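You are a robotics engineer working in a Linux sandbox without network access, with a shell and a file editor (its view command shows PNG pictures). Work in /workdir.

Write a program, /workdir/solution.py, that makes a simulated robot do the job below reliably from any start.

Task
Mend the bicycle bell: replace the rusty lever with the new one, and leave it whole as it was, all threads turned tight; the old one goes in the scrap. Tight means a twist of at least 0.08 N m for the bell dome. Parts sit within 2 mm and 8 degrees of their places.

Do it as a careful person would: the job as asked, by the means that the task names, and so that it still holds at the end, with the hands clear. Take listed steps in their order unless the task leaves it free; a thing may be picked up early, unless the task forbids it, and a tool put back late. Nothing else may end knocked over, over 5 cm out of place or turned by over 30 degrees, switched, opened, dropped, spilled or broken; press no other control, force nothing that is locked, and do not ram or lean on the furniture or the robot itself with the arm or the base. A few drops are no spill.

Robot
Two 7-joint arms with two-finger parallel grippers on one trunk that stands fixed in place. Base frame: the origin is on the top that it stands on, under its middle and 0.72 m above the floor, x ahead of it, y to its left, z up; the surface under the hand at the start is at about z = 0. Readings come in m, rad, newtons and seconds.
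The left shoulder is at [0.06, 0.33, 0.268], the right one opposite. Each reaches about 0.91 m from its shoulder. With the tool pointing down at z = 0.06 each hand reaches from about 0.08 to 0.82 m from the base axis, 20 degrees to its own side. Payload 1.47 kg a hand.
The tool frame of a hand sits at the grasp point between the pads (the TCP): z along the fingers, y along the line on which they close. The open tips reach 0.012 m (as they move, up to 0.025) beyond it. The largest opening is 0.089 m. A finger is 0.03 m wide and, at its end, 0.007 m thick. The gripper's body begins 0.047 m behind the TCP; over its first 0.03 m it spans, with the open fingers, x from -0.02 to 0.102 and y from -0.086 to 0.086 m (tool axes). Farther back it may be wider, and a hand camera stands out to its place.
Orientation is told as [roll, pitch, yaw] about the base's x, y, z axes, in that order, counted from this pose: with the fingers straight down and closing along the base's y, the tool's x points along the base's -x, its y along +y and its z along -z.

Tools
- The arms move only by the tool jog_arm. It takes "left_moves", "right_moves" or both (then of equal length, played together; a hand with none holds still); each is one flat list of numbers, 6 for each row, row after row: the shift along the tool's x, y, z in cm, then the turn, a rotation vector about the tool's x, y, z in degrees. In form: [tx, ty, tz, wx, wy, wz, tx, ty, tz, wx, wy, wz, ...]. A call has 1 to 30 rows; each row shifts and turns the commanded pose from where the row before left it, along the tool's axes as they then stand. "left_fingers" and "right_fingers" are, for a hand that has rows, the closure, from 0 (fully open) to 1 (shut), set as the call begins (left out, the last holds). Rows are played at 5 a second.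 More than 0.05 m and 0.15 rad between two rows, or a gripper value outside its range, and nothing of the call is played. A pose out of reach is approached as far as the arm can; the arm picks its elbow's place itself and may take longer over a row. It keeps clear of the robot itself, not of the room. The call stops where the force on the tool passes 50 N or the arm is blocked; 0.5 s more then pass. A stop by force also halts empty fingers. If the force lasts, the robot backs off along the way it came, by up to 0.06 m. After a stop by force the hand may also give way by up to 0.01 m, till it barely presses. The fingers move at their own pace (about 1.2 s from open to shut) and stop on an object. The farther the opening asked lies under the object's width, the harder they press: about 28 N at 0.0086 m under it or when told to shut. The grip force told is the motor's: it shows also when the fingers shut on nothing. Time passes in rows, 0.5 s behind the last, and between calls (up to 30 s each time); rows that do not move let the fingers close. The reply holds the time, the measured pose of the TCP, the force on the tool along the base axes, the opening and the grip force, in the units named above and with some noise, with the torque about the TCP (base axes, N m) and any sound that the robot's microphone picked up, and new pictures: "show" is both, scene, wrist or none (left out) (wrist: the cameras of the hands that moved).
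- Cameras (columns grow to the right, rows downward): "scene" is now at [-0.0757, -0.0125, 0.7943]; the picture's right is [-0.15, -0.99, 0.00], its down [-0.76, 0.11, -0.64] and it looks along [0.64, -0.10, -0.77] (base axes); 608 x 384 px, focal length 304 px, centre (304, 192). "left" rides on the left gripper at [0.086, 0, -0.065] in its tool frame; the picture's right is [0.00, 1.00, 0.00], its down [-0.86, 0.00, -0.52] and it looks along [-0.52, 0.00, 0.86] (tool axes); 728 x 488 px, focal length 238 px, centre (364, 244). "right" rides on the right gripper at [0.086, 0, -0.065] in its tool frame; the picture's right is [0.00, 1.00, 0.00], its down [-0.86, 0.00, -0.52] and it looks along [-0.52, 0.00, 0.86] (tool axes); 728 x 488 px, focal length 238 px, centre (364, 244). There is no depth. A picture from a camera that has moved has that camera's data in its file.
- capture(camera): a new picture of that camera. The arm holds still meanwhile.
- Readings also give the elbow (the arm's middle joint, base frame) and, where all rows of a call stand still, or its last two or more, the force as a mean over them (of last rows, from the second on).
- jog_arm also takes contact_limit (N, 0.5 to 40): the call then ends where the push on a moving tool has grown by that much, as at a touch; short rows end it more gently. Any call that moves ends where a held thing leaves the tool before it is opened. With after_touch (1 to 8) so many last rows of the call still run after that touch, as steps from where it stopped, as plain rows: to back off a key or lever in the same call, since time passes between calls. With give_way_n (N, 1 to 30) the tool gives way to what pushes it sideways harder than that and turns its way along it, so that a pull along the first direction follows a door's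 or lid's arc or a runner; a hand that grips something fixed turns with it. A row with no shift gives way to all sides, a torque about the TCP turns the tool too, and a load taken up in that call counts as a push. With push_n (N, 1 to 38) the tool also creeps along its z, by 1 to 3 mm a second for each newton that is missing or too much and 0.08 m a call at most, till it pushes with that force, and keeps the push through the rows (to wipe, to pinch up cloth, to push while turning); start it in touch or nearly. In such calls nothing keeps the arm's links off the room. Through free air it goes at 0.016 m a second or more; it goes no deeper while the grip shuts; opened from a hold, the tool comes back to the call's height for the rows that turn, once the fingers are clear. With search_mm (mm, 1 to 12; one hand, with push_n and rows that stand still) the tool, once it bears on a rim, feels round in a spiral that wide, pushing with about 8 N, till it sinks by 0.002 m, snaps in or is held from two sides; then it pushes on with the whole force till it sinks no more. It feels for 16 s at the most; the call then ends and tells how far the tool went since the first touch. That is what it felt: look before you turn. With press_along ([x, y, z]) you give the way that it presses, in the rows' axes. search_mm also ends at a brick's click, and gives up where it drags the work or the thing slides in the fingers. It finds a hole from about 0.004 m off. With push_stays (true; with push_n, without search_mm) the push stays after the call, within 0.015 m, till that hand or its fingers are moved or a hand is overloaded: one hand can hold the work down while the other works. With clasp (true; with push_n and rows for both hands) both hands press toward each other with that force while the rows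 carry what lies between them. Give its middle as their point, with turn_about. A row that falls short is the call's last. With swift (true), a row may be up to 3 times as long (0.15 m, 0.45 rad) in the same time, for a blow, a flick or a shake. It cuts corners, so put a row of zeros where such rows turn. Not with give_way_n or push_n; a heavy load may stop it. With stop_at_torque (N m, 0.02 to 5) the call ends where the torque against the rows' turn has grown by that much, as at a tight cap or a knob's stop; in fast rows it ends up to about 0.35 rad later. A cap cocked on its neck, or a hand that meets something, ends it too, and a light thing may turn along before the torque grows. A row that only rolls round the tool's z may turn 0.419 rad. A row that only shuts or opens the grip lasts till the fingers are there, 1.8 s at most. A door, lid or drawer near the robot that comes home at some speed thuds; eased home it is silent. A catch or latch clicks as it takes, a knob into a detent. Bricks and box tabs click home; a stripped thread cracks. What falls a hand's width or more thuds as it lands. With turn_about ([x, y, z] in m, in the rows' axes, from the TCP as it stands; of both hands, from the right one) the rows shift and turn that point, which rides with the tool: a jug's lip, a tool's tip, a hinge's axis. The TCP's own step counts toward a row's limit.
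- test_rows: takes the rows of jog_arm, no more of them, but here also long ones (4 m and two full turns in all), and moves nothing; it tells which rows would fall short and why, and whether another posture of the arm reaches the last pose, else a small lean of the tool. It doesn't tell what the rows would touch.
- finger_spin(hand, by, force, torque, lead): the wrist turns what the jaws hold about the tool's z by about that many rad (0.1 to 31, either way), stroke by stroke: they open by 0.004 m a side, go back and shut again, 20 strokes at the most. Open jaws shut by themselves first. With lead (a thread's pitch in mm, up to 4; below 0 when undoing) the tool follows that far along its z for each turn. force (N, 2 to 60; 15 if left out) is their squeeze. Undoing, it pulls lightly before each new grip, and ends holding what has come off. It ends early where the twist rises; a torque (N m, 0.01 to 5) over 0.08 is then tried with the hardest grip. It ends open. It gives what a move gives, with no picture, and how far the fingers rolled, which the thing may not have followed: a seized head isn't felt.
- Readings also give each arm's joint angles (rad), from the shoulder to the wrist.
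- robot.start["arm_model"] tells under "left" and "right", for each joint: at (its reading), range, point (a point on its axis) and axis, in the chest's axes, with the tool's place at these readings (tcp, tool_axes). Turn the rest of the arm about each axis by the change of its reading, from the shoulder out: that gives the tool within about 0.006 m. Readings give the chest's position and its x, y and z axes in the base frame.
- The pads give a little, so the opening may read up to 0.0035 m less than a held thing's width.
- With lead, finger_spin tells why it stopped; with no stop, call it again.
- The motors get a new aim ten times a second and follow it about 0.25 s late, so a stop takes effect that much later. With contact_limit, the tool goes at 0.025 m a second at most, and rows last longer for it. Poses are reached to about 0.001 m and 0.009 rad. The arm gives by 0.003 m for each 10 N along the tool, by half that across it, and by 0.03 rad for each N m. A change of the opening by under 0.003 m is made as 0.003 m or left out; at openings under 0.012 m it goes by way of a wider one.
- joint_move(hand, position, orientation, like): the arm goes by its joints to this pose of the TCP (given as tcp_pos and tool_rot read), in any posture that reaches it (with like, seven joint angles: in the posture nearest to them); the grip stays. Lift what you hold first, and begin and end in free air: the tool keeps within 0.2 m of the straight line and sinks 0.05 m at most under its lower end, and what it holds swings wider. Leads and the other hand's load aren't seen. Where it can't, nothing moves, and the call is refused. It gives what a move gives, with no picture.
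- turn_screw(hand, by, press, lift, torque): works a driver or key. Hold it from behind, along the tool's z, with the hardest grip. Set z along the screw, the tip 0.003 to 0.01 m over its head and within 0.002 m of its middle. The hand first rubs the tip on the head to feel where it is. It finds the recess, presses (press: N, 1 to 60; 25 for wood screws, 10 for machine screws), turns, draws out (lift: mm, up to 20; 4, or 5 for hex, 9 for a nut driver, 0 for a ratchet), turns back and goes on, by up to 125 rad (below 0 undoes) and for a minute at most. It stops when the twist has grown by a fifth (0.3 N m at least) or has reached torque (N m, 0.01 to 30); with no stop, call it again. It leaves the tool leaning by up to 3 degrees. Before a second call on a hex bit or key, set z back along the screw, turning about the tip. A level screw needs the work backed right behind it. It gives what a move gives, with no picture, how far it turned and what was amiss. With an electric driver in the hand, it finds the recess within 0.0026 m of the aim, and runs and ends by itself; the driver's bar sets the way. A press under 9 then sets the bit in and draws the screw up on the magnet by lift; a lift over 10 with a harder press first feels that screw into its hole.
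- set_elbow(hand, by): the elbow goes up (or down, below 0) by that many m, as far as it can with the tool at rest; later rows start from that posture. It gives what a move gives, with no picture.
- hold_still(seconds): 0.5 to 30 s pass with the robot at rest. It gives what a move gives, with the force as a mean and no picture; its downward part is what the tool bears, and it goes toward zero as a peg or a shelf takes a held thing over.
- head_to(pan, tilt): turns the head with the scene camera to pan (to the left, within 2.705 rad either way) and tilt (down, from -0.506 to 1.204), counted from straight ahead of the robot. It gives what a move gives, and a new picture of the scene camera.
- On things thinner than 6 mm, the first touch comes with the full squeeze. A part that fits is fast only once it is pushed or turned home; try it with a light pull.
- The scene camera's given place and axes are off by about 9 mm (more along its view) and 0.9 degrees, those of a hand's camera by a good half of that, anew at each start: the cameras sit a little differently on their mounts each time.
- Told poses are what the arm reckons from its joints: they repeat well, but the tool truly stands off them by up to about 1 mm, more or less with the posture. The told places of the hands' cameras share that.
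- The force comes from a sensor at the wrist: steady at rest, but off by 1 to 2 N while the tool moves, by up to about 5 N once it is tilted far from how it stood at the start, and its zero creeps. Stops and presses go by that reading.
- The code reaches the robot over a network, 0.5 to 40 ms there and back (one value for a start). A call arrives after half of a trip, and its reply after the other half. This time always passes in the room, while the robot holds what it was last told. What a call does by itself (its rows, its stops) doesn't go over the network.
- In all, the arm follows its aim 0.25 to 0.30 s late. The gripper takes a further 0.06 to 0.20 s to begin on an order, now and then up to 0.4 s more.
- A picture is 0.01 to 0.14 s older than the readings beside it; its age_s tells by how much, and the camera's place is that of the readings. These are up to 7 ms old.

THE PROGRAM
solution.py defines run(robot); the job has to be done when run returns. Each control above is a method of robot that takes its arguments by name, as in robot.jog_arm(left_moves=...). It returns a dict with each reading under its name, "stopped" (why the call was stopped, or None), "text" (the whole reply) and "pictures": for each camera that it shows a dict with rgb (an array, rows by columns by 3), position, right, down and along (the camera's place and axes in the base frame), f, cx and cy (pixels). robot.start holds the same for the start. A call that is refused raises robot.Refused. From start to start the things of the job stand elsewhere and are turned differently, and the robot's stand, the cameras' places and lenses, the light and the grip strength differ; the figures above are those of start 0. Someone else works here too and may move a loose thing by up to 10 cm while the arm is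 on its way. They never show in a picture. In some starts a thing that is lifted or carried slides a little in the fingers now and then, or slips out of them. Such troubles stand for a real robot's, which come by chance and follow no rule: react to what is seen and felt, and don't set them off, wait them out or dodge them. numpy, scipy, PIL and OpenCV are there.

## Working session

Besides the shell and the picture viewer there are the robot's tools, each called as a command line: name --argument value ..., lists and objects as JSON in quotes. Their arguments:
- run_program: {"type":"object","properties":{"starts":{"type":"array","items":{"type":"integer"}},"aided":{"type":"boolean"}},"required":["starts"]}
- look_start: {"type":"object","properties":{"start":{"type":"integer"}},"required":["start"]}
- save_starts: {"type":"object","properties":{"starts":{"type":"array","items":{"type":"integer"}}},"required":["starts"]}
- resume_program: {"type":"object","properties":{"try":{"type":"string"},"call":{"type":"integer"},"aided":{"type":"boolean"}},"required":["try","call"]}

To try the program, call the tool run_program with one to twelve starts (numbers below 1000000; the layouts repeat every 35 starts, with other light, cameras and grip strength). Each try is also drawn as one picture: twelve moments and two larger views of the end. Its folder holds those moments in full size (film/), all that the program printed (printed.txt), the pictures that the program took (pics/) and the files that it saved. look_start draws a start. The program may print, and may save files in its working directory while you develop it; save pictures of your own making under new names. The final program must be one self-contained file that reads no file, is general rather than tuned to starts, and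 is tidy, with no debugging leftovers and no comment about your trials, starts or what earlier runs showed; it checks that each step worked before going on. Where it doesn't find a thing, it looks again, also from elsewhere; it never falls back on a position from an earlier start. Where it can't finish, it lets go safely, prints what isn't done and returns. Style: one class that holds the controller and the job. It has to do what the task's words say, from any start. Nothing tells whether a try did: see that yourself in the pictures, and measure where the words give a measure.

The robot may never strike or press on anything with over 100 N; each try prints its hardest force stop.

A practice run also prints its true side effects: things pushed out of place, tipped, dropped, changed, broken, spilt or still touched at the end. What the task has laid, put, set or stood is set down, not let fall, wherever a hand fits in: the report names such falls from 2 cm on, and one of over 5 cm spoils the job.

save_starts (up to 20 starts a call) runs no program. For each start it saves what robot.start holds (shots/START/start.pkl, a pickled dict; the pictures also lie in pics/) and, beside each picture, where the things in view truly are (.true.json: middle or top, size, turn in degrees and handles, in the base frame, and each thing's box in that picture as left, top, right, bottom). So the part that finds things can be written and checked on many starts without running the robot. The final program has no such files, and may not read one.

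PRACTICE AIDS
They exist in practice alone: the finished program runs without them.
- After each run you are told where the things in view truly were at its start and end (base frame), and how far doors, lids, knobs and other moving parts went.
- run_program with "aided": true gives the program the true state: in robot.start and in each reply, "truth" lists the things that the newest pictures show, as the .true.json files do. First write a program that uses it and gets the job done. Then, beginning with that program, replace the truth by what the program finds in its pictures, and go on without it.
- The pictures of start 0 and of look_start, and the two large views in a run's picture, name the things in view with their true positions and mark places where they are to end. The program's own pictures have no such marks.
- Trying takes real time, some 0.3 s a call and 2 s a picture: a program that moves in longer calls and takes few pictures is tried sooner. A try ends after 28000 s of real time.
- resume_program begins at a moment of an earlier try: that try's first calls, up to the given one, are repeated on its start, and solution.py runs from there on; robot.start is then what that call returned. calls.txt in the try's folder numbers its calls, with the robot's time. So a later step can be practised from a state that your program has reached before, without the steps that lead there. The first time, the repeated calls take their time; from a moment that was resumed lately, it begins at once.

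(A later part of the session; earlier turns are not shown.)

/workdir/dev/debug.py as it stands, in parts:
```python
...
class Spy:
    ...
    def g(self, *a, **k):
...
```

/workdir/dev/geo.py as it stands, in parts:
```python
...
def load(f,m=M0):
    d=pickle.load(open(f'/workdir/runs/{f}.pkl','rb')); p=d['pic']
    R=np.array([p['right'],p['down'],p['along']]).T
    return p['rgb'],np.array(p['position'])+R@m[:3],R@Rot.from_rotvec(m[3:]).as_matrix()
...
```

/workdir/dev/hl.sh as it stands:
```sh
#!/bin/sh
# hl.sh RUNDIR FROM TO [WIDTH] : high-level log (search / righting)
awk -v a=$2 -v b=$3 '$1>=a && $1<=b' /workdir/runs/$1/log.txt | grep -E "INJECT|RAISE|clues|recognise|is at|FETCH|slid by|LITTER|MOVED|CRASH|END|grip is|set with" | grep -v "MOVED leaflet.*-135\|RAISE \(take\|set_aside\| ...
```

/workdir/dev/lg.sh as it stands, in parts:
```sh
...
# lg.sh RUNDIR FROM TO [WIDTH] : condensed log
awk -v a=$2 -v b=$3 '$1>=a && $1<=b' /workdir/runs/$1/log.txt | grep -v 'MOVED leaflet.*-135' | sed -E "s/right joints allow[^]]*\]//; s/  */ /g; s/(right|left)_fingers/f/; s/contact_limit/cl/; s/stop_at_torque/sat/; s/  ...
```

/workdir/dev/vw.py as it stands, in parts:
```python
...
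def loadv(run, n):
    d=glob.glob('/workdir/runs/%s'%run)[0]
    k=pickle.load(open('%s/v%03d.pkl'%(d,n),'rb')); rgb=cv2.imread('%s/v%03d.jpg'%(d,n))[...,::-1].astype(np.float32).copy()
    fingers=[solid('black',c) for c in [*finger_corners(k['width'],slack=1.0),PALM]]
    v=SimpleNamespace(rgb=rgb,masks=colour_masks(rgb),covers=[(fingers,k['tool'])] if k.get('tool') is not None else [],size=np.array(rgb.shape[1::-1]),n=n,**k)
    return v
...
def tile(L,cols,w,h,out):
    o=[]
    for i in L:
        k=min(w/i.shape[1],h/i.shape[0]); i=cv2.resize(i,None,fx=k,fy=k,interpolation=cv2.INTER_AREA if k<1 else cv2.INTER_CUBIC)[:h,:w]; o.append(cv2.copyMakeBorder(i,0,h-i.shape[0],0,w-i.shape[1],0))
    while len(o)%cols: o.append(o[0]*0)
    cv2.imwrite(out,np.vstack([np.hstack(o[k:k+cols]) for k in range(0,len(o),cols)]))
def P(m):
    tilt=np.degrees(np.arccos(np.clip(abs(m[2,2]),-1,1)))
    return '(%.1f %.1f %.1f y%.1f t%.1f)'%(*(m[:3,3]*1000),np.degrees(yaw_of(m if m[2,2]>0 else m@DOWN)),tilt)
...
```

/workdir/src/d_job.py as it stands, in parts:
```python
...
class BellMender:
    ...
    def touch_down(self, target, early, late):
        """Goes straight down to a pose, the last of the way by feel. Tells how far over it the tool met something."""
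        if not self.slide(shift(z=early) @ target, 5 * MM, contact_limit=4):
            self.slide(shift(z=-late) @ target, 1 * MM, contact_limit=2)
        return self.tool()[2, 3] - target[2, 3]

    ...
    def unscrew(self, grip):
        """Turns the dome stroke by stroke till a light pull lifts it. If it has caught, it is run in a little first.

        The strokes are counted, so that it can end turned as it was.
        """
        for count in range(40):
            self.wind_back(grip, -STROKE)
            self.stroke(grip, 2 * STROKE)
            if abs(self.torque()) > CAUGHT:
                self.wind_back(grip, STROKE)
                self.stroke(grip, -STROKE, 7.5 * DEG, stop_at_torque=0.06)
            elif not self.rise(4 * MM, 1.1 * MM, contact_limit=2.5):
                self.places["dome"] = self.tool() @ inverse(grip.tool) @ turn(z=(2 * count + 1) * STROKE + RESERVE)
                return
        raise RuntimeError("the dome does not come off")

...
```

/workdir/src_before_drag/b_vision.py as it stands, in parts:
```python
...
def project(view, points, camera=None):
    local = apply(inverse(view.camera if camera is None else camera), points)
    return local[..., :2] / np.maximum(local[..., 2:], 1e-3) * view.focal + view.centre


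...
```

```bash
cd /workdir; for s in 261 266; do echo == $s; grep -B1 -A14 "PICK dome" runs/061_start$s/log.txt | sed -E "s/  */ /g; s/(right|left)_fingers/f/; s/contact_limit/cl/; s/ jog_a//; s/'//g; s/stopped in row/STOP/; s/ el [0-9]+ / /; s/stop_at_torque/sat/" | cut -c1-220; grep "fit dome" runs/061_start$s/log.txt | cut -c1-170; done
```

```text
== 261
 219 320.4 TAKE dome
 219 320.4 PICK dome
 220 322.0 . r 1 {f: 0.24} (544.5 -70.0 162.5 y-179.9 t0.2) F [-0.4 -0.2 -0.2] Tz 0.0 w67.6 
 222 325.2 . r 13 {f: 0.24} (560.0 -180.9 69.7 y-131.3 t0.1) F [ 0. -0.1 0. ] Tz -0.01 w67.6 
 222 325.2 CONFIRM dome
 223 325.2 look v35
 223 325.2 fit dome v35 share 0.99 (560.4 -180.6 -0.4 y-131.1 t0.0) moved [0.2 -0.0 0.0 0.0 0.0 -0.0] TRUE [0.56, -0.18, 0.013] y-55.0 t0
 223 325.2 fit dome v35 share 0.98 (560.4 -180.6 -0.4 y-131.1 t0.0) moved [0.2 -0.0 0.0 0.0 0.0 -0.0] TRUE [0.56, -0.18, 0.013] y-55.0 t0
 223 325.2 -> confirm True
 223 325.2 CLOSE_ON dome
 224 326.2 . r 1 {f: 0.24} (560.6 -180.4 54.4 y-130.8 t0.0) F [-0.3 0. 0. ] Tz 0.0 w67.6 
 225 327.9 . r 6 {cl: 4} (560.3 -180.6 24.6 y-131.2 t0.1) F [-0.2 0.1 -0.1] Tz 0.0 w67.6 
 226 329.3 . r 1 {f: 0.47} (560.4 -180.5 24.7 y-131.2 t0.1) F [-0.1 0.1 0.5] Tz 0.0 w56.4 
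 227 330.4 . r 3 (559.4 -180.6 69.2 y-131.2 t0.0) F [-0.2 0.1 -0.6] Tz 0.0 w56.4 TRUE [0.559, -0.181, 0.057] y-55.0 t0
 227 330.4 -> pick True
 228 330.4 look v36
  44   76.6        fit dome v8 share 0.93 (550.2 -70.2 70.6 y-110.0 t0.0) moved [0.2 -0.1 -0.3 0.0 0.0 0.0]  TRUE [0.55, -0.07, 0.084] y0.0 t0
  44   76.6        fit dome v8 share 0.92 (550.2 -70.2 70.6 y-110.0 t0.0) moved [0.2 -0.1 -0.3 0.0 0.0 0.0]  TRUE [0.55, -0.07, 0.084] y0.0 t0
  94  153.7       fit dome v9 share 0.97 (559.6 -179.6 36.5 y-161.1 t0.5) moved [0.2 -0.2 2.2 -0.4 -0.4 0.1]  TRUE [0.56, -0.18, 0.049] y-55.0 t0
  94  153.7       fit dome v9 share 0.63 (559.4 -180.4 32.9 y-161.2 t4.7) moved [0.7 0.6 2.6 -2.8 3.6 -0.0]  TRUE [0.56, -0.18, 0.049] y-55.0 t0
  94  153.7       fit dome v9 share 0.63 (559.4 -180.4 33.2 y-161.2 t4.3) moved [0.1 0.0 0.8 -7.1 8.7 -0.0]  TRUE [0.56, -0.18, 0.049] y-55.0 t0
  94  153.7       fit dome v9 share 0.61 (559.4 -180.4 33.0 y-161.3 t4.7) moved [1.2 1.0 0.8 1.7 -1.7 -0.1]  TRUE [0.56, -0.18, 0.049] y-55.0 t0
  94  153.7       fit dome v9 share 0.50 (558.1 -182.1 33.9 y-164.2 t24.9) moved [1.5 0.9 1.9 6.4 -7.7 -0.2]  TRUE [0.56, -0.18, 0.049] y-55.0 t0
  94  153.7       fit dome v9 share 0.62 (559.4 -180.5 32.9 y-161.2 t4.8) moved [1.7 1.4 1.9 6.8 -7.8 0.1]  TRUE [0.56, -0.18, 0.049] y-55.0 t0
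  94  153.7       fit dome v9 share 0.34 (557.7 -182.9 32.3 y-164.2 t26.1) moved [1.6 1.1 1.7 1.3 -1.8 0.1]  TRUE [0.56, -0.18, 0.049] y-55.0 t0
  94  153.7       fit dome v9 share 0.62 (559.3 -180.6 32.4 y-161.2 t5.2) moved [1.9 1.7 3.8 12.3 -14.4 0.0]  TRUE [0.56, -0.18, 0.049] y-55.0 t0
  97  155.8       fit dome v10 share 0.97 (559.4 -179.8 35.4 y-161.0 t0.7) moved [-0.1 -0.0 0.0 -0.1 0.1 0.1]  TRUE [0.559, -0.18, 0.048] y-55.0 t0
  97  155.8       fit dome v10 share 0.62 (559.1 -180.6 32.1 y-161.1 t4.4) moved [0.5 0.6 0.7 -2.4 3.5 0.1]  TRUE [0.559, -0.18, 0.048] y-55.0 t0
  97  155.8       fit dome v10 share 0.96 (559.4 -179.8 35.4 y-161.0 t0.6) moved [-0.3 -0.2 2.0 -4.5 5.4 0.1]  TRUE [0.559, -0.18, 0.048] y-55.0 t0
  97  155.8       fit dome v10 share 0.62 (559.2 -180.6 32.1 y-161.1 t4.4) moved [1.0 1.0 -1.1 2.1 -1.8 0.0]  TRUE [0.559, -0.18, 0.048] y-55.0 t0
  97  155.8       fit dome v10 share 0.41 (558.3 -181.8 33.4 y-163.2 t21.6) moved [0.9 0.9 0.6 4.7 -4.7 -0.1]  TRUE [0.559, -0.18, 0.048] y-55.0 t0
  97  155.8       fit dome v10 share 0.62 (559.1 -180.6 32.0 y-161.1 t4.4) moved [1.4 1.4 0.1 7.2 -8.0 -0.0]  TRUE [0.559, -0.18, 0.048] y-55.0 t0
  97  155.8       fit dome v10 share 0.40 (558.7 -181.4 34.0 y-162.9 t20.7) moved [0.8 0.9 3.0 -1.6 2.8 0.0]  TRUE [0.559, -0.18, 0.048] y-55.0 t0
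  97  155.8       fit dome v10 share 0.62 (559.1 -180.8 31.6 y-161.1 t4.5) moved [1.6 1.5 2.0 12.9 -14.7 -0.1]  TRUE [0.559, -0.18, 0.048] y-55.0 t0
 103  163.6       fit dome v11 share 0.98 (560.5 -180.4 -0.4 y-161.1 t0.0) moved [-0.1 0.4 0.0 0.0 0.0 -0.0]  TRUE [0.56, -0.18, 0.013] y-55.0 t0
 103  163.6       fit dome v11 share 0.96 (560.5 -180.4 -0.4 y-161.1 t0.0) moved [-0.0 0.4 0.0 0.0 0.0 -0.0]  TRUE [0.56, -0.18, 0.013] y-55.0 t0
 223  325.2        fit dome v35 share 0.99 (560.4 -180.6 -0.4 y-131.1 t0.0) moved [0.2 -0.0 0.0 0.0 0.0 -0.0]  TRUE [0.56, -0.18, 0.013] y-55.0 t0
 223  325.2        fit dome v35 share 0.98 (560.4 -180.6 -0.4 y-131.1 t0.0) moved [0.2 -0.0 0.0 0.0 0.0 -0.0]  TRUE [0.56, -0.18, 0.013] y-55.0 t0
 228  330.4       fit dome v36 share 0.95 (559.4 -180.3 44.9 y-130.9 t0.1) moved [-0.4 -0.1 0.8 -0.0 0.0 0.1]  TRUE [0.559, -0.181, 0.057] y-55.0 t0
 228  330.4       fit dome v36 share 0.68 (559.0 -181.0 41.5 y-131.1 t4.3) moved [0.4 -0.1 1.4 0.0 4.4 -0.0]  TRUE [0.559, -0.181, 0.057] y-55.0 t0
 228  330.4       fit dome v36 share 0.95 (559.4 -180.4 44.9 y-130.9 t0.2) moved [-0.9 -0.1 2.8 -0.0 6.9 0.1]  TRUE [0.559, -0.181, 0.057] y-55.0 t0
 228  330.4       fit dome v36 share 0.69 (559.0 -180.9 41.6 y-131.0 t4.3) moved [1.2 -0.1 -0.4 -0.0 -2.6 0.0]  TRUE [0.559, -0.181, 0.057] y-55.0 t0
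 228  330.4       fit dome v36 share 0.54 (558.8 -181.3 44.1 y-131.0 t13.9) moved [-0.3 -0.0 2.9 -0.1 1.2 -0.0]  TRUE [0.559, -0.181, 0.057] y-55.0 t0
 228  330.4       fit dome v36 share 0.68 (559.0 -181.0 41.5 y-131.0 t4.3) moved [2.1 -0.1 0.8 -0.0 -10.6 0.0]  TRUE [0.559, -0.181, 0.057] y-55.0 t0
 228  330.4       fit dome v36 share 0.59 (558.8 -181.1 43.9 y-131.0 t16.0) moved [-0.4 -0.2 4.7 0.4 8.1 0.0]  TRUE [0.559, -0.181, 0.057] y-55.0 t0
 228  330.4       fit dome v36 share 0.69 (558.9 -181.1 41.4 y-131.0 t4.2) moved [2.4 -0.1 3.0 -0.0 -19.7 0.0]  TRUE [0.559, -0.181, 0.057] y-55.0 t0
 228  330.4      fit dome v36 share 0.93 (559.2 -180.6 44.6 y-130.9 t0.6) moved [-0.1 -0.1 0.5 0.0 -0.5 0.1]  TRUE [0.559, -0.181, 0.057] y-55.0 t0
 228  330.4      fit dome v36 share 0.93 (559.3 -180.6 44.7 y-130.9 t0.6) moved [2.9 -0.1 0.6 0.0 -0.4 0.1]  TRUE [0.559, -0.181, 0.057] y-55.0 t0
 228  330.4      fit dome v36 share 0.94 (559.2 -180.6 44.6 y-130.9 t0.6) moved [-3.1 -0.1 0.5 0.0 -0.5 0.1]  TRUE [0.559, -0.181, 0.057] y-55.0 t0
 231  333.6       fit dome v37 share 0.98 (550.3 -68.2 106.6 y-109.7 t1.0) moved [-0.7 -0.2 0.6 -0.3 1.1 0.2]  TRUE [0.55, -0.069, 0.119] y-34.0 t0
 231  333.6       fit dome v37 share 0.63 (550.2 -69.2 102.3 y-109.9 t6.3) moved [0.3 0.0 0.3 0.3 6.3 0.0]  TRUE [0.55, -0.069, 0.119] y-34.0 t0
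 231  333.6       fit dome v37 share 0.96 (550.3 -68.2 106.5 y-109.7 t1.0) moved [-1.2 -0.2 2.7 -0.3 8.0 0.2]  TRUE [0.55, -0.069, 0.119] y-34.0 t0
 231  333.6       fit dome v37 share 0.64 (550.2 -69.1 102.3 y-109.8 t6.3) moved [1.2 -0.0 -1.5 0.3 -0.6 0.1]  TRUE [0.55, -0.069, 0.119] y-34.0 t0
 231  333.6       fit dome v37 share 0.43 (549.6 -69.9 104.8 y-110.0 t18.0) moved [-0.1 -0.3 1.7 -0.0 -2.9 -0.0]  TRUE [0.55, -0.069, 0.119] y-34.0 t0
 231  333.6       fit dome v37 share 0.62 (550.1 -69.2 102.1 y-109.9 t6.6) moved [2.2 -0.0 -0.5 0.1 -8.4 0.0]  TRUE [0.55, -0.069, 0.119] y-34.0 t0
 231  333.6       fit dome v37 share 0.49 (549.5 -70.2 104.4 y-109.9 t22.5) moved [0.1 -0.3 3.1 0.0 1.6 0.1]  TRUE [0.55, -0.069, 0.119] y-34.0 t0
 231  333.6       fit dome v37 share 0.61 (550.0 -69.5 101.3 y-109.8 t7.1) moved [3.0 -0.0 1.1 -0.1 -16.8 0.0]  TRUE [0.55, -0.069, 0.119] y-34.0 t0
 231  333.6      fit dome v37 share 0.96 (550.2 -68.5 106.3 y-109.7 t0.4) moved [-0.4 -0.2 0.3 -0.2 0.5 0.2]  TRUE [0.55, -0.069, 0.119] y-34.0 t0
 231  333.6      fit dome v37 share 0.96 (550.2 -68.5 106.3 y-109.7 t0.5) moved [2.6 -0.2 0.4 -0.2 0.5 0.2]  TRUE [0.55, -0.069, 0.119] y-34.0 t0
 231  333.6      fit dome v37 share 0.96 (550.2 -68.5 106.3 y-109.7 t0.4) moved [-3.4 -0.2 0.3 -0.2 0.5 0.2]  TRUE [0.55, -0.069, 0.119] y-34.0 t0
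== 266
 218 322.1 TAKE dome
 218 322.1 PICK dome
 219 323.8 . r 1 {f: 0.24} (280.4 -293.7 162.5 y90.5 t0.1) F [0.4 0.1 0.1] Tz 0.01 w67.7 
 221 327.1 . r 13 {f: 0.24} (329.7 -199.9 162.1 y170.8 t0.3) F [0. 0.1 0.4] Tz 0.01 w67.7 
 222 330.1 . r 12 {f: 0.24} (338.9 -120.1 70.2 y-136.1 t0.5) F [0.1 0.4 0.2] Tz 0.01 w67.7 
 222 330.1 CONFIRM dome
 223 330.1 look v35
 223 330.1 fit dome v35 share 0.99 (339.3 -120.4 -0.2 y-136.0 t0.0) moved [0.7 -0.3 0.0 0.0 0.0 -0.0] TRUE [0.34, -0.12, 0.013] y-60.0 t0
 223 330.1 fit dome v35 share 0.97 (339.3 -120.4 -0.2 y-136.0 t0.0) moved [0.7 -0.3 0.0 0.0 0.0 -0.0] TRUE [0.34, -0.12, 0.013] y-60.0 t0
 223 330.1 -> confirm True
 223 330.1 CLOSE_ON dome
 224 331.1 . r 1 {f: 0.24} (339.8 -120.3 54.4 y-136.1 t0.1) F [-0.2 0.3 0.5] Tz 0.01 w67.7 
 225 333.0 . r 6 {cl: 4} (339.3 -120.8 24.3 y-135.6 t0.2) F [-0.1 0. 0. ] Tz 0.01 w67.7 
 226 334.4 . r 1 {f: 0.47} (339.2 -120.8 24.2 y-135.6 t0.1) F [0.2 0.1 0.2] Tz 0.01 w56.2 
 227 335.6 . r 3 (339.5 -120.7 70.0 y-135.6 t0.3) F [0.3 0.2 0.2] Tz 0.0 w56.2 TRUE [0.34, -0.12, 0.059] y-61.0 t0
 227 335.6 -> pick True
  48   76.8        fit dome v8 share 0.98 (279.9 -299.4 70.9 y160.1 t0.0) moved [0.5 -0.3 -0.2 0.0 0.0 0.0]  TRUE [0.28, -0.3, 0.084] y-90.0 t0
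  48   76.8        fit dome v8 share 0.98 (279.9 -299.4 70.9 y160.1 t0.0) moved [0.5 -0.3 -0.2 0.0 0.0 0.0]  TRUE [0.28, -0.3, 0.084] y-90.0 t0
  94  148.8       fit dome v9 share 0.91 (340.1 -119.7 37.5 y-165.9 t0.9) moved [0.0 -0.2 2.6 -0.5 0.3 -0.1]  TRUE [0.34, -0.12, 0.05] y-61.0 t1
  94  148.8       fit dome v9 share 0.66 (339.5 -120.5 33.7 y-166.0 t4.8) moved [0.7 0.4 2.8 -3.1 3.3 -0.1]  TRUE [0.34, -0.12, 0.05] y-61.0 t1
  94  148.8       fit dome v9 share 0.76 (339.7 -120.1 36.3 y-165.8 t1.5) moved [0.2 -0.2 3.3 -5.8 5.7 0.0]  TRUE [0.34, -0.12, 0.05] y-61.0 t1
  94  148.8       fit dome v9 share 0.68 (339.6 -120.4 34.5 y-165.9 t4.0) moved [1.1 0.7 1.7 2.0 -2.6 0.0]  TRUE [0.34, -0.12, 0.05] y-61.0 t1
  94  148.8       fit dome v9 share 0.55 (339.0 -121.6 34.9 y-167.1 t18.1) moved [0.7 0.6 2.6 2.7 -2.1 0.1]  TRUE [0.34, -0.12, 0.05] y-61.0 t1
  94  148.8       fit dome v9 share 0.67 (339.5 -120.6 32.6 y-165.9 t6.5) moved [2.0 1.5 1.1 5.5 -6.8 0.0]  TRUE [0.34, -0.12, 0.05] y-61.0 t1
  94  148.8       fit dome v9 share 0.47 (337.2 -123.4 32.4 y-169.4 t27.6) moved [2.0 1.2 1.0 2.3 -3.2 -0.0]  TRUE [0.34, -0.12, 0.05] y-61.0 t1
  94  148.8       fit dome v9 share 0.63 (339.4 -120.8 31.9 y-166.0 t7.3) moved [2.4 1.8 2.8 10.7 -13.2 -0.0]  TRUE [0.34, -0.12, 0.05] y-61.0 t1
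  97  150.9       fit dome v10 share 0.93 (340.5 -120.4 35.1 y-166.1 t0.7) moved [-0.1 -0.1 0.1 -0.2 -0.0 -0.1]  TRUE [0.34, -0.121, 0.047] y-61.0 t1
  97  150.9       fit dome v10 share 0.69 (340.1 -121.0 32.5 y-165.9 t2.1) moved [0.4 0.4 1.6 -1.6 1.9 0.1]  TRUE [0.34, -0.121, 0.047] y-61.0 t1
  97  150.9       fit dome v10 share 0.94 (340.5 -120.4 35.0 y-166.1 t0.7) moved [-0.2 -0.2 2.1 -4.7 5.2 -0.1]  TRUE [0.34, -0.121, 0.047] y-61.0 t1
  97  150.9       fit dome v10 share 0.92 (340.5 -120.4 35.0 y-166.1 t0.6) moved [0.1 0.1 2.1 4.3 -5.4 -0.2]  TRUE [0.34, -0.121, 0.047] y-61.0 t1
  97  150.9       fit dome v10 share 0.58 (339.6 -121.7 34.2 y-166.5 t11.0) moved [0.7 0.6 2.0 -2.7 3.5 -0.0]  TRUE [0.34, -0.121, 0.047] y-61.0 t1
  97  150.9       fit dome v10 share 0.69 (340.0 -121.0 32.4 y-166.0 t2.3) moved [1.2 1.0 0.8 7.9 -9.4 -0.1]  TRUE [0.34, -0.121, 0.047] y-61.0 t1
  97  150.9       fit dome v10 share 0.59 (339.7 -121.6 33.8 y-167.0 t14.3) moved [0.8 0.7 3.4 -6.6 7.8 -0.1]  TRUE [0.34, -0.121, 0.047] y-61.0 t1
  97  150.9       fit dome v10 share 0.66 (339.8 -121.4 30.1 y-166.1 t5.3) moved [2.0 1.7 0.9 11.7 -14.1 -0.1]  TRUE [0.34, -0.121, 0.047] y-61.0 t1
 103  158.6       fit dome v11 share 1.00 (340.1 -120.1 -0.2 y-166.0 t0.0) moved [-0.1 0.6 0.0 0.0 0.0 -0.0]  TRUE [0.34, -0.12, 0.013] y-60.0 t0
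 103  158.6       fit dome v11 share 0.99 (340.1 -120.1 -0.2 y-166.0 t0.0) moved [-0.1 0.6 0.0 0.0 0.0 -0.0]  TRUE [0.34, -0.12, 0.013] y-60.0 t0
 223  330.1        fit dome v35 share 0.99 (339.3 -120.4 -0.2 y-136.0 t0.0) moved [0.7 -0.3 0.0 0.0 0.0 -0.0]  TRUE [0.34, -0.12, 0.013] y-60.0 t0
 223  330.1        fit dome v35 share 0.97 (339.3 -120.4 -0.2 y-136.0 t0.0) moved [0.7 -0.3 0.0 0.0 0.0 -0.0]  TRUE [0.34, -0.12, 0.013] y-60.0 t0
 228  335.6       fit dome v36 share 0.87 (340.5 -119.8 46.3 y-136.1 t2.0) moved [-0.9 -0.0 0.7 0.5 1.6 -0.2]  TRUE [0.34, -0.12, 0.059] y-61.0 t0
 228  335.6       fit dome v36 share 0.64 (339.7 -120.4 43.6 y-135.9 t3.3) moved [0.2 -0.2 2.0 -0.2 3.0 0.0]  TRUE [0.34, -0.12, 0.059] y-61.0 t0
 228  335.6       fit dome v36 share 0.86 (340.4 -119.8 46.2 y-136.0 t1.8) moved [-1.2 -0.0 2.8 0.4 8.4 -0.1]  TRUE [0.34, -0.12, 0.059] y-61.0 t0
 228  335.6       fit dome v36 share 0.85 (340.2 -119.9 46.1 y-135.8 t1.4) moved [-0.1 -0.1 2.4 0.2 -5.9 0.1]  TRUE [0.34, -0.12, 0.059] y-61.0 t0
 228  335.6       fit dome v36 share 0.92 (340.2 -119.8 46.4 y-136.0 t0.6) moved [-1.2 -0.2 4.1 -0.4 15.3 -0.0]  TRUE [0.34, -0.12, 0.059] y-61.0 t0
 228  335.6       fit dome v36 share 0.63 (339.7 -120.4 43.6 y-135.9 t3.4) moved [1.5 -0.2 1.1 -0.1 -11.9 -0.1]  TRUE [0.34, -0.12, 0.059] y-61.0 t0
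 228  335.6       fit dome v36 share 0.94 (340.1 -119.9 46.4 y-135.9 t0.3) moved [-0.7 -0.2 6.2 -0.3 24.0 0.1]  TRUE [0.34, -0.12, 0.059] y-61.0 t0
 228  335.6       fit dome v36 share 0.63 (339.6 -120.5 42.9 y-136.0 t4.2) moved [1.9 -0.1 2.6 0.2 -20.0 -0.1]  TRUE [0.34, -0.12, 0.059] y-61.0 t0
 228  335.6      fit dome v36 share 0.84 (340.0 -120.1 45.8 y-136.0 t0.8) moved [-0.3 -0.1 0.2 0.1 0.5 -0.1]  TRUE [0.34, -0.12, 0.059] y-61.0 t0
 228  335.6      fit dome v36 share 0.83 (340.1 -120.1 45.8 y-136.0 t0.8) moved [2.6 -0.1 0.2 0.1 0.5 -0.1]  TRUE [0.34, -0.12, 0.059] y-61.0 t0
 228  335.6      fit dome v36 share 0.87 (339.9 -120.1 46.0 y-135.9 t0.2) moved [-3.2 -0.2 0.4 -0.1 -0.4 -0.0]  TRUE [0.34, -0.12, 0.059] y-61.0 t0
 231  340.2       fit dome v37 share 0.96 (280.1 -299.7 106.3 y160.0 t1.5) moved [-0.6 -0.2 0.5 -0.9 1.2 -0.1]  TRUE [0.279, -0.3, 0.118] y-124.0 t1
 231  340.2       fit dome v37 share 0.62 (279.1 -299.6 102.1 y160.1 t5.6) moved [0.4 -0.0 0.3 -0.2 5.5 0.0]  TRUE [0.279, -0.3, 0.118] y-124.0 t1
 231  340.2       fit dome v37 share 0.96 (280.0 -299.7 106.2 y160.0 t1.4) moved [-0.9 -0.2 2.6 -0.9 8.1 0.0]  TRUE [0.279, -0.3, 0.118] y-124.0 t1
 231  340.2       fit dome v37 share 0.94 (280.1 -299.7 106.2 y160.0 t1.4) moved [-0.1 -0.2 2.3 -0.8 -5.8 -0.2]  TRUE [0.279, -0.3, 0.118] y-124.0 t1
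 231  340.2       fit dome v37 share 0.95 (280.0 -299.7 106.2 y159.9 t1.4) moved [-1.1 -0.2 3.8 -1.0 16.1 0.1]  TRUE [0.279, -0.3, 0.118] y-124.0 t1
 231  340.2       fit dome v37 share 0.66 (279.1 -299.6 102.0 y160.1 t5.9) moved [2.1 -0.0 -0.6 -0.1 -9.2 -0.1]  TRUE [0.279, -0.3, 0.118] y-124.0 t1
 231  340.2       fit dome v37 share 0.59 (278.1 -299.0 104.2 y160.1 t16.3) moved [0.4 -0.3 3.2 -0.3 7.6 0.2]  TRUE [0.279, -0.3, 0.118] y-124.0 t1
 231  340.2       fit dome v37 share 0.69 (278.9 -299.6 101.5 y160.1 t6.1) moved [2.7 0.0 1.2 -0.1 -18.0 -0.1]  TRUE [0.279, -0.3, 0.118] y-124.0 t1
 231  340.2      fit dome v37 share 0.96 (279.7 -299.7 106.0 y159.9 t0.6) moved [-0.2 -0.2 0.2 -0.3 0.5 -0.1]  TRUE [0.279, -0.3, 0.118] y-124.0 t1
 231  340.2      fit dome v37 share 0.96 (279.8 -299.7 106.0 y159.9 t0.6) moved [2.7 -0.2 0.2 -0.3 0.5 -0.1]  TRUE [0.279, -0.3, 0.118] y-124.0 t1
 231  340.2      fit dome v37 share 0.96 (279.7 -299.7 106.0 y159.9 t0.6) moved [-3.2 -0.2 0.1 -0.3 0.5 -0.2]  TRUE [0.279, -0.3, 0.118] y-124.0 t1
```

run_program --starts '[271,273,274,275,276,277,278,279,282,286,312,317]' --aided true

```text
start 271: the program ran to its end; ended at 440 s after 284 calls; force stops 0; side effects: none; picture: runs/062_start271/film.png
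truly, at the start (base frame, m): new lever middle [0.588, 0.032, 0.007], turned 127.0 degrees; bell dome middle [0.45, -0.07, 0.084], turned 0.0 degrees; rusty lever middle [0.444, -0.098, 0.073], turned 0.0 degrees; bikebell scrap top [0.71, -0.06, 0.004], turned 0.0 degrees; leaflet middle [0.574, 0.243, 0.133], turned -9.0 degrees; scrap middle [0.71, -0.06, 0.012], turned 0.0 degrees
truly, at the end (base frame, m): new lever middle [0.444, -0.098, 0.073], turned 0.0 degrees; bell dome middle [0.45, -0.07, 0.084], turned -24.0 degrees; rusty lever middle [0.709, -0.06, 0.011], turned -9.0 degrees; bikebell scrap top [0.71, -0.06, 0.004], turned 0.0 degrees; scrap middle [0.71, -0.06, 0.012], turned 0.0 degrees; leaflet middle [0.35, 0.551, 0.133], turned 180.0 degrees; leaflet middle [0.574, 0.243, 0.133], turned -9.0 degrees
The bell is mended and the rusty lever is in the scrap.

start 273: the program ran to its end; ended at 433 s after 280 calls; force stops 0; side effects: none; picture: runs/062_start273/film.png
truly, at the start (base frame, m): new lever middle [0.528, 0.041, 0.007], turned -2.0 degrees; bell dome middle [0.55, -0.07, 0.084], turned 0.0 degrees; rusty lever middle [0.544, -0.098, 0.073], turned 0.0 degrees; bikebell scrap top [0.81, -0.06, 0.004], turned 0.0 degrees; leaflet middle [0.644, 0.225, 0.133], turned 2.0 degrees
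truly, at the end (base frame, m): new lever middle [0.543, -0.098, 0.073], turned -3.0 degrees; bell dome middle [0.55, -0.07, 0.084], turned 5.0 degrees; rusty lever middle [0.812, -0.059, 0.011], turned -10.0 degrees; bikebell scrap top [0.81, -0.06, 0.004], turned 0.0 degrees; scrap middle [0.81, -0.06, 0.012], turned 0.0 degrees; leaflet middle [0.644, 0.225, 0.133], turned 2.0 degrees
The bell is mended and the rusty lever is in the scrap.

start 274: the program ran to its end; ended at 468 s after 308 calls; force stops 0; side effects: none; picture: runs/062_start274/film.png
truly, at the start (base frame, m): new lever middle [0.155, -0.147, 0.007], turned 87.0 degrees; bell dome middle [0.28, -0.3, 0.084], turned -90.0 degrees; rusty lever middle [0.252, -0.294, 0.073], turned -90.0 degrees; bikebell scrap top [0.29, -0.56, 0.004], turned -90.0 degrees; leaflet middle [0.559, -0.38, 0.133], turned -105.0 degrees; scrap middle [0.29, -0.56, 0.012], turned -90.0 degrees
truly, at the end (base frame, m): new lever middle [0.252, -0.294, 0.073], turned -90.0 degrees; bell dome middle [0.28, -0.3, 0.084], turned -85.0 degrees; rusty lever middle [0.288, -0.559, 0.011], turned -151.0 degrees; bikebell scrap top [0.29, -0.56, 0.004], turned -90.0 degrees; leaflet middle [0.559, -0.38, 0.133], turned -105.0 degrees; scrap middle [0.29, -0.56, 0.012], turned -90.0 degrees
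The bell is mended and the rusty lever is in the scrap.

start 275: the program ran to its end; ended at 647 s after 424 calls; force stops 0; side effects: none; picture: runs/062_start275/film.png
truly, at the start (base frame, m): new lever middle [0.367, -0.168, 0.007], turned 162.0 degrees; bell dome middle [0.28, -0.3, 0.084], turned -90.0 degrees; rusty lever middle [0.252, -0.294, 0.073], turned -90.0 degrees; bikebell scrap top [0.29, -0.56, 0.004], turned -90.0 degrees; scrap middle [0.29, -0.56, 0.012], turned -90.0 degrees; leaflet middle [0.558, -0.268, 0.133], turned -76.0 degrees
truly, at the end (base frame, m): new lever middle [0.252, -0.294, 0.073], turned -89.0 degrees; bell dome middle [0.28, -0.3, 0.084], turned -87.0 degrees; rusty lever middle [0.289, -0.559, 0.011], turned -152.0 degrees; bikebell scrap top [0.29, -0.56, 0.004], turned -90.0 degrees; leaflet middle [0.558, -0.268, 0.133], turned -76.0 degrees; scrap middle [0.29, -0.56, 0.012], turned -90.0 degrees
Mishap: the striker is not where it was.
Mishap: the striker has slid in the fingers.
The bell is mended and the rusty lever is in the scrap.

start 276: the program ran to its end; ended at 443 s after 286 calls; force stops 0; side effects: none; picture: runs/062_start276/film.png
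truly, at the start (base frame, m): new lever middle [0.404, -0.084, 0.007], turned 21.0 degrees; bell dome middle [0.55, -0.07, 0.084], turned 0.0 degrees; rusty lever middle [0.544, -0.098, 0.073], turned 0.0 degrees; bikebell scrap top [0.81, -0.06, 0.004], turned 0.0 degrees; leaflet middle [0.685, 0.211, 0.133], turned -9.0 degrees
truly, at the end (base frame, m): new lever middle [0.544, -0.098, 0.073], turned -1.0 degrees; bell dome middle [0.55, -0.07, 0.084], turned -28.0 degrees; rusty lever middle [0.813, -0.059, 0.011], turned -10.0 degrees; bikebell scrap top [0.81, -0.06, 0.004], turned 0.0 degrees; scrap middle [0.81, -0.06, 0.012], turned 0.0 degrees; leaflet middle [0.685, 0.211, 0.133], turned -9.0 degrees
The bell is mended and the rusty lever is in the scrap.

start 277: the program ran to its end; ended at 462 s after 298 calls; force stops 0; side effects: none; picture: runs/062_start277/film.png
truly, at the start (base frame, m): new lever middle [0.5, -0.234, 0.007], turned 48.0 degrees; bell dome middle [0.55, -0.07, 0.084], turned 0.0 degrees; rusty lever middle [0.544, -0.098, 0.073], turned 0.0 degrees; bikebell scrap top [0.81, -0.06, 0.004], turned 0.0 degrees
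truly, at the end (base frame, m): new lever middle [0.544, -0.098, 0.073], turned -2.0 degrees; bell dome middle [0.55, -0.07, 0.084], turned 12.0 degrees; rusty lever middle [0.812, -0.059, 0.011], turned -11.0 degrees; bikebell scrap top [0.809, -0.06, 0.004], turned -1.0 degrees; scrap middle [0.809, -0.06, 0.012], turned -1.0 degrees; leaflet middle [0.67, 0.236, 0.133], turned 13.0 degrees
The bell is mended and the rusty lever is in the scrap.

start 278: the program ran to its end; ended at 554 s after 350 calls; force stops 0; side effects: none; picture: runs/062_start278/film.png
truly, at the start (base frame, m): new lever middle [0.188, -0.251, 0.007], turned -21.0 degrees; bell dome middle [0.28, -0.3, 0.084], turned -90.0 degrees; rusty lever middle [0.252, -0.294, 0.073], turned -90.0 degrees; bikebell scrap top [0.29, -0.56, 0.004], turned -90.0 degrees; scrap middle [0.29, -0.56, 0.012], turned -90.0 degrees; leaflet middle [0.501, -0.275, 0.133], turned -97.0 degrees
truly, at the end (base frame, m): new lever middle [0.252, -0.294, 0.073], turned -90.0 degrees; bell dome middle [0.28, -0.3, 0.084], turned -90.0 degrees; rusty lever middle [0.289, -0.559, 0.011], turned -151.0 degrees; bikebell scrap top [0.29, -0.56, 0.004], turned -90.0 degrees; leaflet middle [0.501, -0.275, 0.133], turned -97.0 degrees; scrap middle [0.29, -0.56, 0.012], turned -90.0 degrees
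Mishap: the dome is not where it was.
The bell is mended and the rusty lever is in the scrap.

start 279: the program ran to its end; ended at 597 s after 389 calls; force stops 0; side effects: none; picture: runs/062_start279/film.png
truly, at the start (base frame, m): new lever middle [0.155, -0.2, 0.007], turned 6.0 degrees; bell dome middle [0.28, -0.3, 0.084], turned -90.0 degrees; rusty lever middle [0.252, -0.294, 0.073], turned -90.0 degrees; bikebell scrap top [0.29, -0.56, 0.004], turned -90.0 degrees; leaflet middle [0.466, -0.206, 0.133], turned -98.0 degrees; scrap middle [0.29, -0.56, 0.012], turned -90.0 degrees
truly, at the end (base frame, m): new lever middle [0.252, -0.294, 0.073], turned -90.0 degrees; bell dome middle [0.28, -0.3, 0.084], turned -84.0 degrees; rusty lever middle [0.289, -0.56, 0.011], turned -151.0 degrees; bikebell scrap top [0.29, -0.56, 0.004], turned -90.0 degrees; leaflet middle [0.466, -0.206, 0.133], turned -98.0 degrees; scrap middle [0.29, -0.56, 0.012], turned -90.0 degrees
Mishap: the new lever is not where it was.
The bell is mended and the rusty lever is in the scrap.

start 282: the program ran to its end; ended at 463 s after 294 calls; force stops 0; side effects: none; picture: runs/062_start282/film.png
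truly, at the start (base frame, m): new lever middle [0.538, 0.091, 0.007], turned -49.0 degrees; bell dome middle [0.509, 0.269, 0.084], turned 45.0 degrees; rusty lever middle [0.525, 0.245, 0.073], turned 45.0 degrees; bikebell scrap top [0.686, 0.46, 0.004], turned 45.0 degrees; leaflet middle [0.365, 0.476, 0.133], turned 58.0 degrees
truly, at the end (base frame, m): new lever middle [0.525, 0.245, 0.073], turned 45.0 degrees; bell dome middle [0.509, 0.269, 0.084], turned 48.0 degrees; rusty lever middle [0.687, 0.46, 0.011], turned -20.0 degrees; bikebell scrap top [0.686, 0.46, 0.004], turned 45.0 degrees; leaflet middle [0.365, 0.476, 0.133], turned 58.0 degrees; scrap middle [0.686, 0.46, 0.012], turned 45.0 degrees
The bell is mended and the rusty lever is in the scrap.

start 286: the program ran to its end; ended at 553 s after 353 calls; force stops 0; side effects: none; picture: runs/062_start286/film.png
truly, at the start (base frame, m): new lever middle [0.632, 0.147, 0.007], turned -18.0 degrees; bell dome middle [0.509, 0.269, 0.084], turned 45.0 degrees; rusty lever middle [0.525, 0.245, 0.073], turned 45.0 degrees; bikebell scrap top [0.686, 0.46, 0.004], turned 45.0 degrees; leaflet middle [0.368, 0.444, 0.133], turned 55.0 degrees; scrap middle [0.686, 0.46, 0.012], turned 45.0 degrees
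truly, at the end (base frame, m): new lever middle [0.525, 0.245, 0.073], turned 45.0 degrees; bell dome middle [0.509, 0.269, 0.084], turned 48.0 degrees; rusty lever middle [0.686, 0.46, 0.011], turned 70.0 degrees; bikebell scrap top [0.686, 0.46, 0.004], turned 45.0 degrees; leaflet middle [0.368, 0.444, 0.133], turned 55.0 degrees; scrap middle [0.686, 0.46, 0.012], turned 45.0 degrees
Mishap: the striker has slid in the fingers.
Mishap: the striker has slid in the fingers.
The bell is mended and the rusty lever is in the scrap.

start 312: the program ran to its end; ended at 457 s after 285 calls; force stops 0; side effects: none; picture: runs/062_start312/film.png
truly, at the start (base frame, m): new lever middle [0.5, -0.234, 0.007], turned 48.0 degrees; bell dome middle [0.55, -0.07, 0.084], turned 0.0 degrees; rusty lever middle [0.544, -0.098, 0.073], turned 0.0 degrees; bikebell scrap top [0.81, -0.06, 0.004], turned 0.0 degrees; leaflet middle [0.67, 0.236, 0.133], turned 13.0 degrees
truly, at the end (base frame, m): new lever middle [0.544, -0.098, 0.073], turned 0.0 degrees; bell dome middle [0.55, -0.07, 0.084], turned -26.0 degrees; rusty lever middle [0.813, -0.058, 0.011], turned -11.0 degrees; bikebell scrap top [0.81, -0.06, 0.004], turned 0.0 degrees; scrap middle [0.81, -0.06, 0.012], turned 0.0 degrees; leaflet middle [0.67, 0.236, 0.133], turned 13.0 degrees
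The bell is mended and the rusty lever is in the scrap.

start 317: the program ran to its end; ended at 1432 s after 1300 calls; force stops 0; side effects: none; picture: runs/062_start317/film.png
truly, at the start (base frame, m): new lever middle [0.538, 0.09, 0.007], turned -49.0 degrees; bell dome middle [0.509, 0.269, 0.084], turned 45.0 degrees; rusty lever middle [0.525, 0.245, 0.073], turned 45.0 degrees; bikebell scrap top [0.686, 0.46, 0.004], turned 45.0 degrees; leaflet middle [0.365, 0.476, 0.133], turned 58.0 degrees; scrap middle [0.686, 0.46, 0.012], turned 45.0 degrees
truly, at the end (base frame, m): new lever middle [0.538, 0.09, 0.007], turned -49.0 degrees; bell dome middle [0.509, 0.269, 0.084], turned 45.0 degrees; rusty lever middle [0.525, 0.245, 0.073], turned 45.0 degrees; bikebell scrap top [0.686, 0.46, 0.004], turned 45.0 degrees; leaflet middle [-0.001, 0.637, 0.133], turned -135.0 degrees; leaflet middle [0.365, 0.476, 0.133], turned 58.0 degrees
Mishap: the tray was not found.
Mishap: the tray was not found.
Mishap: the tray was not found.
Mishap: the tray was not found.
Mishap: the tray was not found.
CRASH Cap('too many calls')
```

```bash
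cd /workdir; python3 dev/verdict.py 062
```

```text
062_start271 L26 ok  284 y+2 
062_start273 L28 ok  280 y+1 
062_start274 L29 ok  308 y+2 
062_start275 L30 ok  424 y+1 the striker is not where it was; the striker has slid in the fingers
062_start276 L31 ok  286 y+2 
062_start277 L32 ok  298 y+1 
062_start278 L33 ok  350 y+1 the dome is not where it was
062_start279 L34 ok  389 y+2 the new lever is not where it was
062_start282 L2 ok  294 y+2 
062_start286 L6 ok  353 y+1 the striker has slid in the fingers; the striker has slid in the fingers
062_start312 L32 ok  285 y+1 
062_start317 L2 BAD 1301 lev 169mm y-94 t0 | doub ? | stri ? | dom 0mm y+0 t0 the tray was not found; the tray was not found; the tray was not found; the tray was not found; the tray was not found; p('too many calls')
```

```bash
cd /workdir; sh dev/hl.sh 062_start317 0 330 190 | head -24; grep "fit tray" runs/062_start317/log.txt | head -5 | cut -c1-170; python3 - <<'EOF'
exec(open('/workdir/dev/vw.py').read())
L=[cv2.imread('runs/062_start317/v%03d.jpg'%n) for n in (0,1,2,3)]
tile(L,2,600,402,'view/t317.png')
EOF
```

```text
41 clues tray TRUE [0.686,0.46,0.012] y45 t0
41 clues new lever TRUE [0.538,0.09,0.007] y-49 t0
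57 recognise [8,9,10,11] 0.00 None
72 clues tray TRUE [0.686,0.46,0.012] y45 t0
86 clues tray TRUE [0.686,0.46,0.012] y45 t0
100 clues tray TRUE [0.686,0.46,0.012] y45 t0
115 clues tray TRUE [0.686,0.46,0.012] y45 t0
131 clues tray TRUE [0.686,0.46,0.012] y45 t0
145 clues tray TRUE [0.686,0.46,0.012] y45 t0
179 recognise [40,41,42,43] 0.00 None
194 clues tray TRUE [0.686,0.46,0.012] y45 t0
209 clues tray TRUE [0.686,0.46,0.012] y45 t0
223 clues tray TRUE [0.686,0.46,0.012] y45 t0
237 clues tray TRUE [0.686,0.46,0.012] y45 t0
251 clues tray TRUE [0.686,0.46,0.012] y45 t0
265 clues tray TRUE [0.686,0.46,0.012] y45 t0
286 recognise [68,69,70,71] 0.00 None
301 clues tray TRUE [0.686,0.46,0.012] y45 t0
315 clues tray TRUE [0.686,0.46,0.012] y45 t0
329 clues tray TRUE [0.686,0.46,0.012] y45 t0
```

View /workdir/view/t317.png

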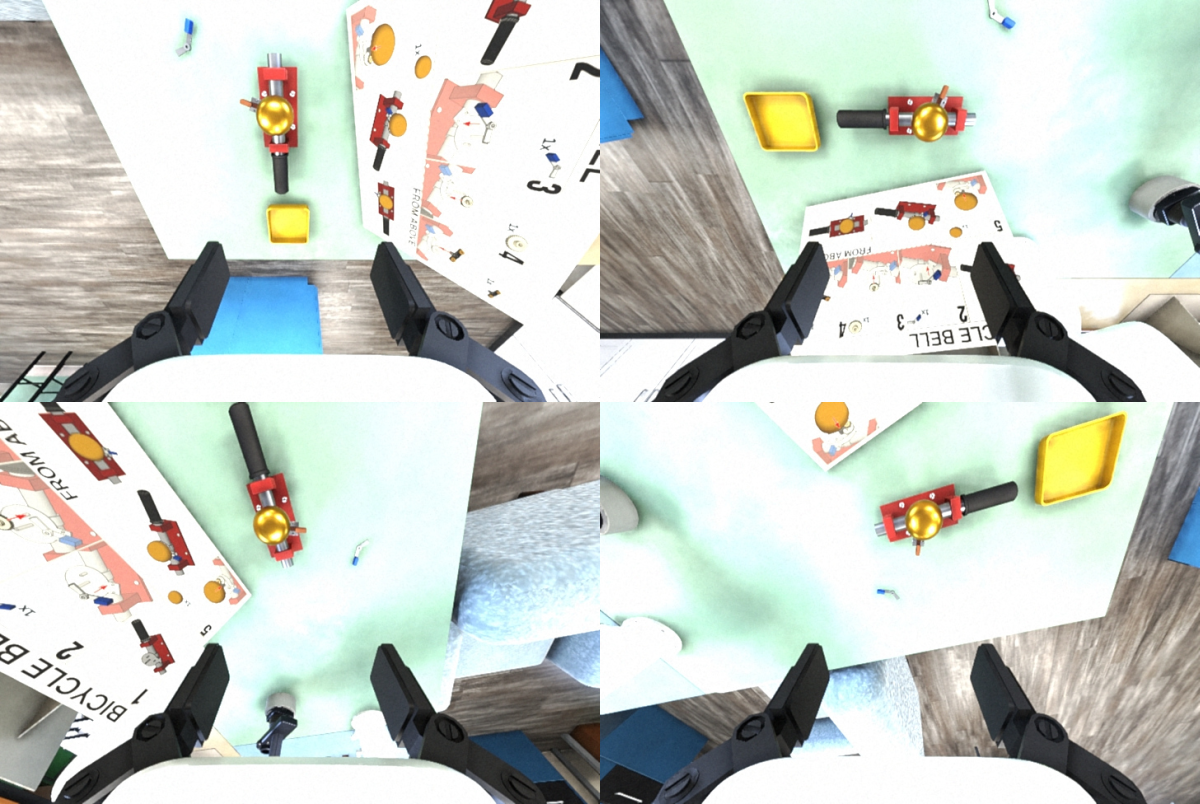

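```bash
cd /workdir; python3 - <<'EOF'
exec(open('/workdir/dev/vw.py').read())
V=[loadv('062_start317',n) for n in range(4)]
m=pickle.load(open(sorted(glob.glob('runs/062_start317/m0*.pkl'))[9],'rb'))
print(m['table_edges'].round(2).shape, m['bare'].sum(), {k:P(p) for k,p in m['places'].items()})
L=[]
for v in V:
    im=v.rgb[...,::-1].astype('uint8').copy(); im[~v.masks[0]]=(im[~v.masks[0]]*[.6,.3,.6]).astype('uint8'); L.append(im)
    s=cv2.GaussianBlur(v.rgb,(0,0),.7); h,sa,va=cv2.split(cv2.cvtColor(s,cv2.COLOR_RGB2HSV)); g=1-s[...,0]/np.maximum(s[...,1],1)
    t=(h > 70) & (h < 185) & (sa > 0.04) & (sa < 0.45) & (va > 50); print(np.percentile(g[t],[15,50,85]).round(3))
v=V[3]
for p in [(0.55,0.1),(0.4,0.1),(0.3,0.1),(0.7,0.3),(0.72,0.2),(0.6,0),(.4,.2),(.5,-.1)]:
    print(p,[tuple(cv2.GaussianBlur(v.rgb,(0,0),2)[tuple(np.clip(project(v,np.array([*p,0])),0,v.size-1).astype(int)[::-1])].astype(int).tolist()) for v in V])
L.append(cv2.cvtColor(m['bare'][::-1,::-1].astype('uint8')*255,cv2.COLOR_GRAY2BGR))
tile(L,3,480,322,'view/t317.png')
EOF
```

```text
(10, 3) 2610 {'stand': '(509.1 268.9 -0.3 y45.1 t0.0)', 'striker': '(509.1 268.9 65.7 y45.1 t0.0)', 'gear': '(522.2 277.5 65.7 y-150.9 t0.0)', 'dome': '(509.1 268.9 71.0 y-64.9 t0.0)', 'rusty lever': '(514.9 250.4 65.7 y-64.9 t0.0)', 'leaflet': '(362.9 475.1 -0.6 y57.8 t0.0)'}
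[0.05  0.11  0.166]
[0.07  0.126 0.174]
[0.055 0.113 0.174]
[0.053 0.109 0.18 ]
(0.55, 0.1) [(210, 245, 223), (248, 253, 250), (215, 244, 231), (195, 222, 214)]
(0.4, 0.1) [(253, 253, 253), (252, 253, 254), (249, 254, 254), (254, 254, 253)]
(0.3, 0.1) [(254, 254, 253), (254, 254, 254), (254, 254, 254), (252, 254, 254)]
(0.7, 0.3) [(246, 254, 254), (227, 254, 239), (219, 254, 230), (247, 254, 254)]
(0.72, 0.2) [(254, 254, 254), (230, 254, 245), (239, 254, 253), (253, 254, 254)]
(0.6, 0) [(254, 253, 253), (252, 253, 253), (241, 253, 254), (252, 254, 254)]
(0.4, 0.2) [(254, 254, 253), (244, 254, 254), (240, 254, 254), (253, 253, 253)]
(0.5, -0.1) [(208, 224, 232), (203, 251, 227), (217, 254, 240), (226, 254, 251)]
```

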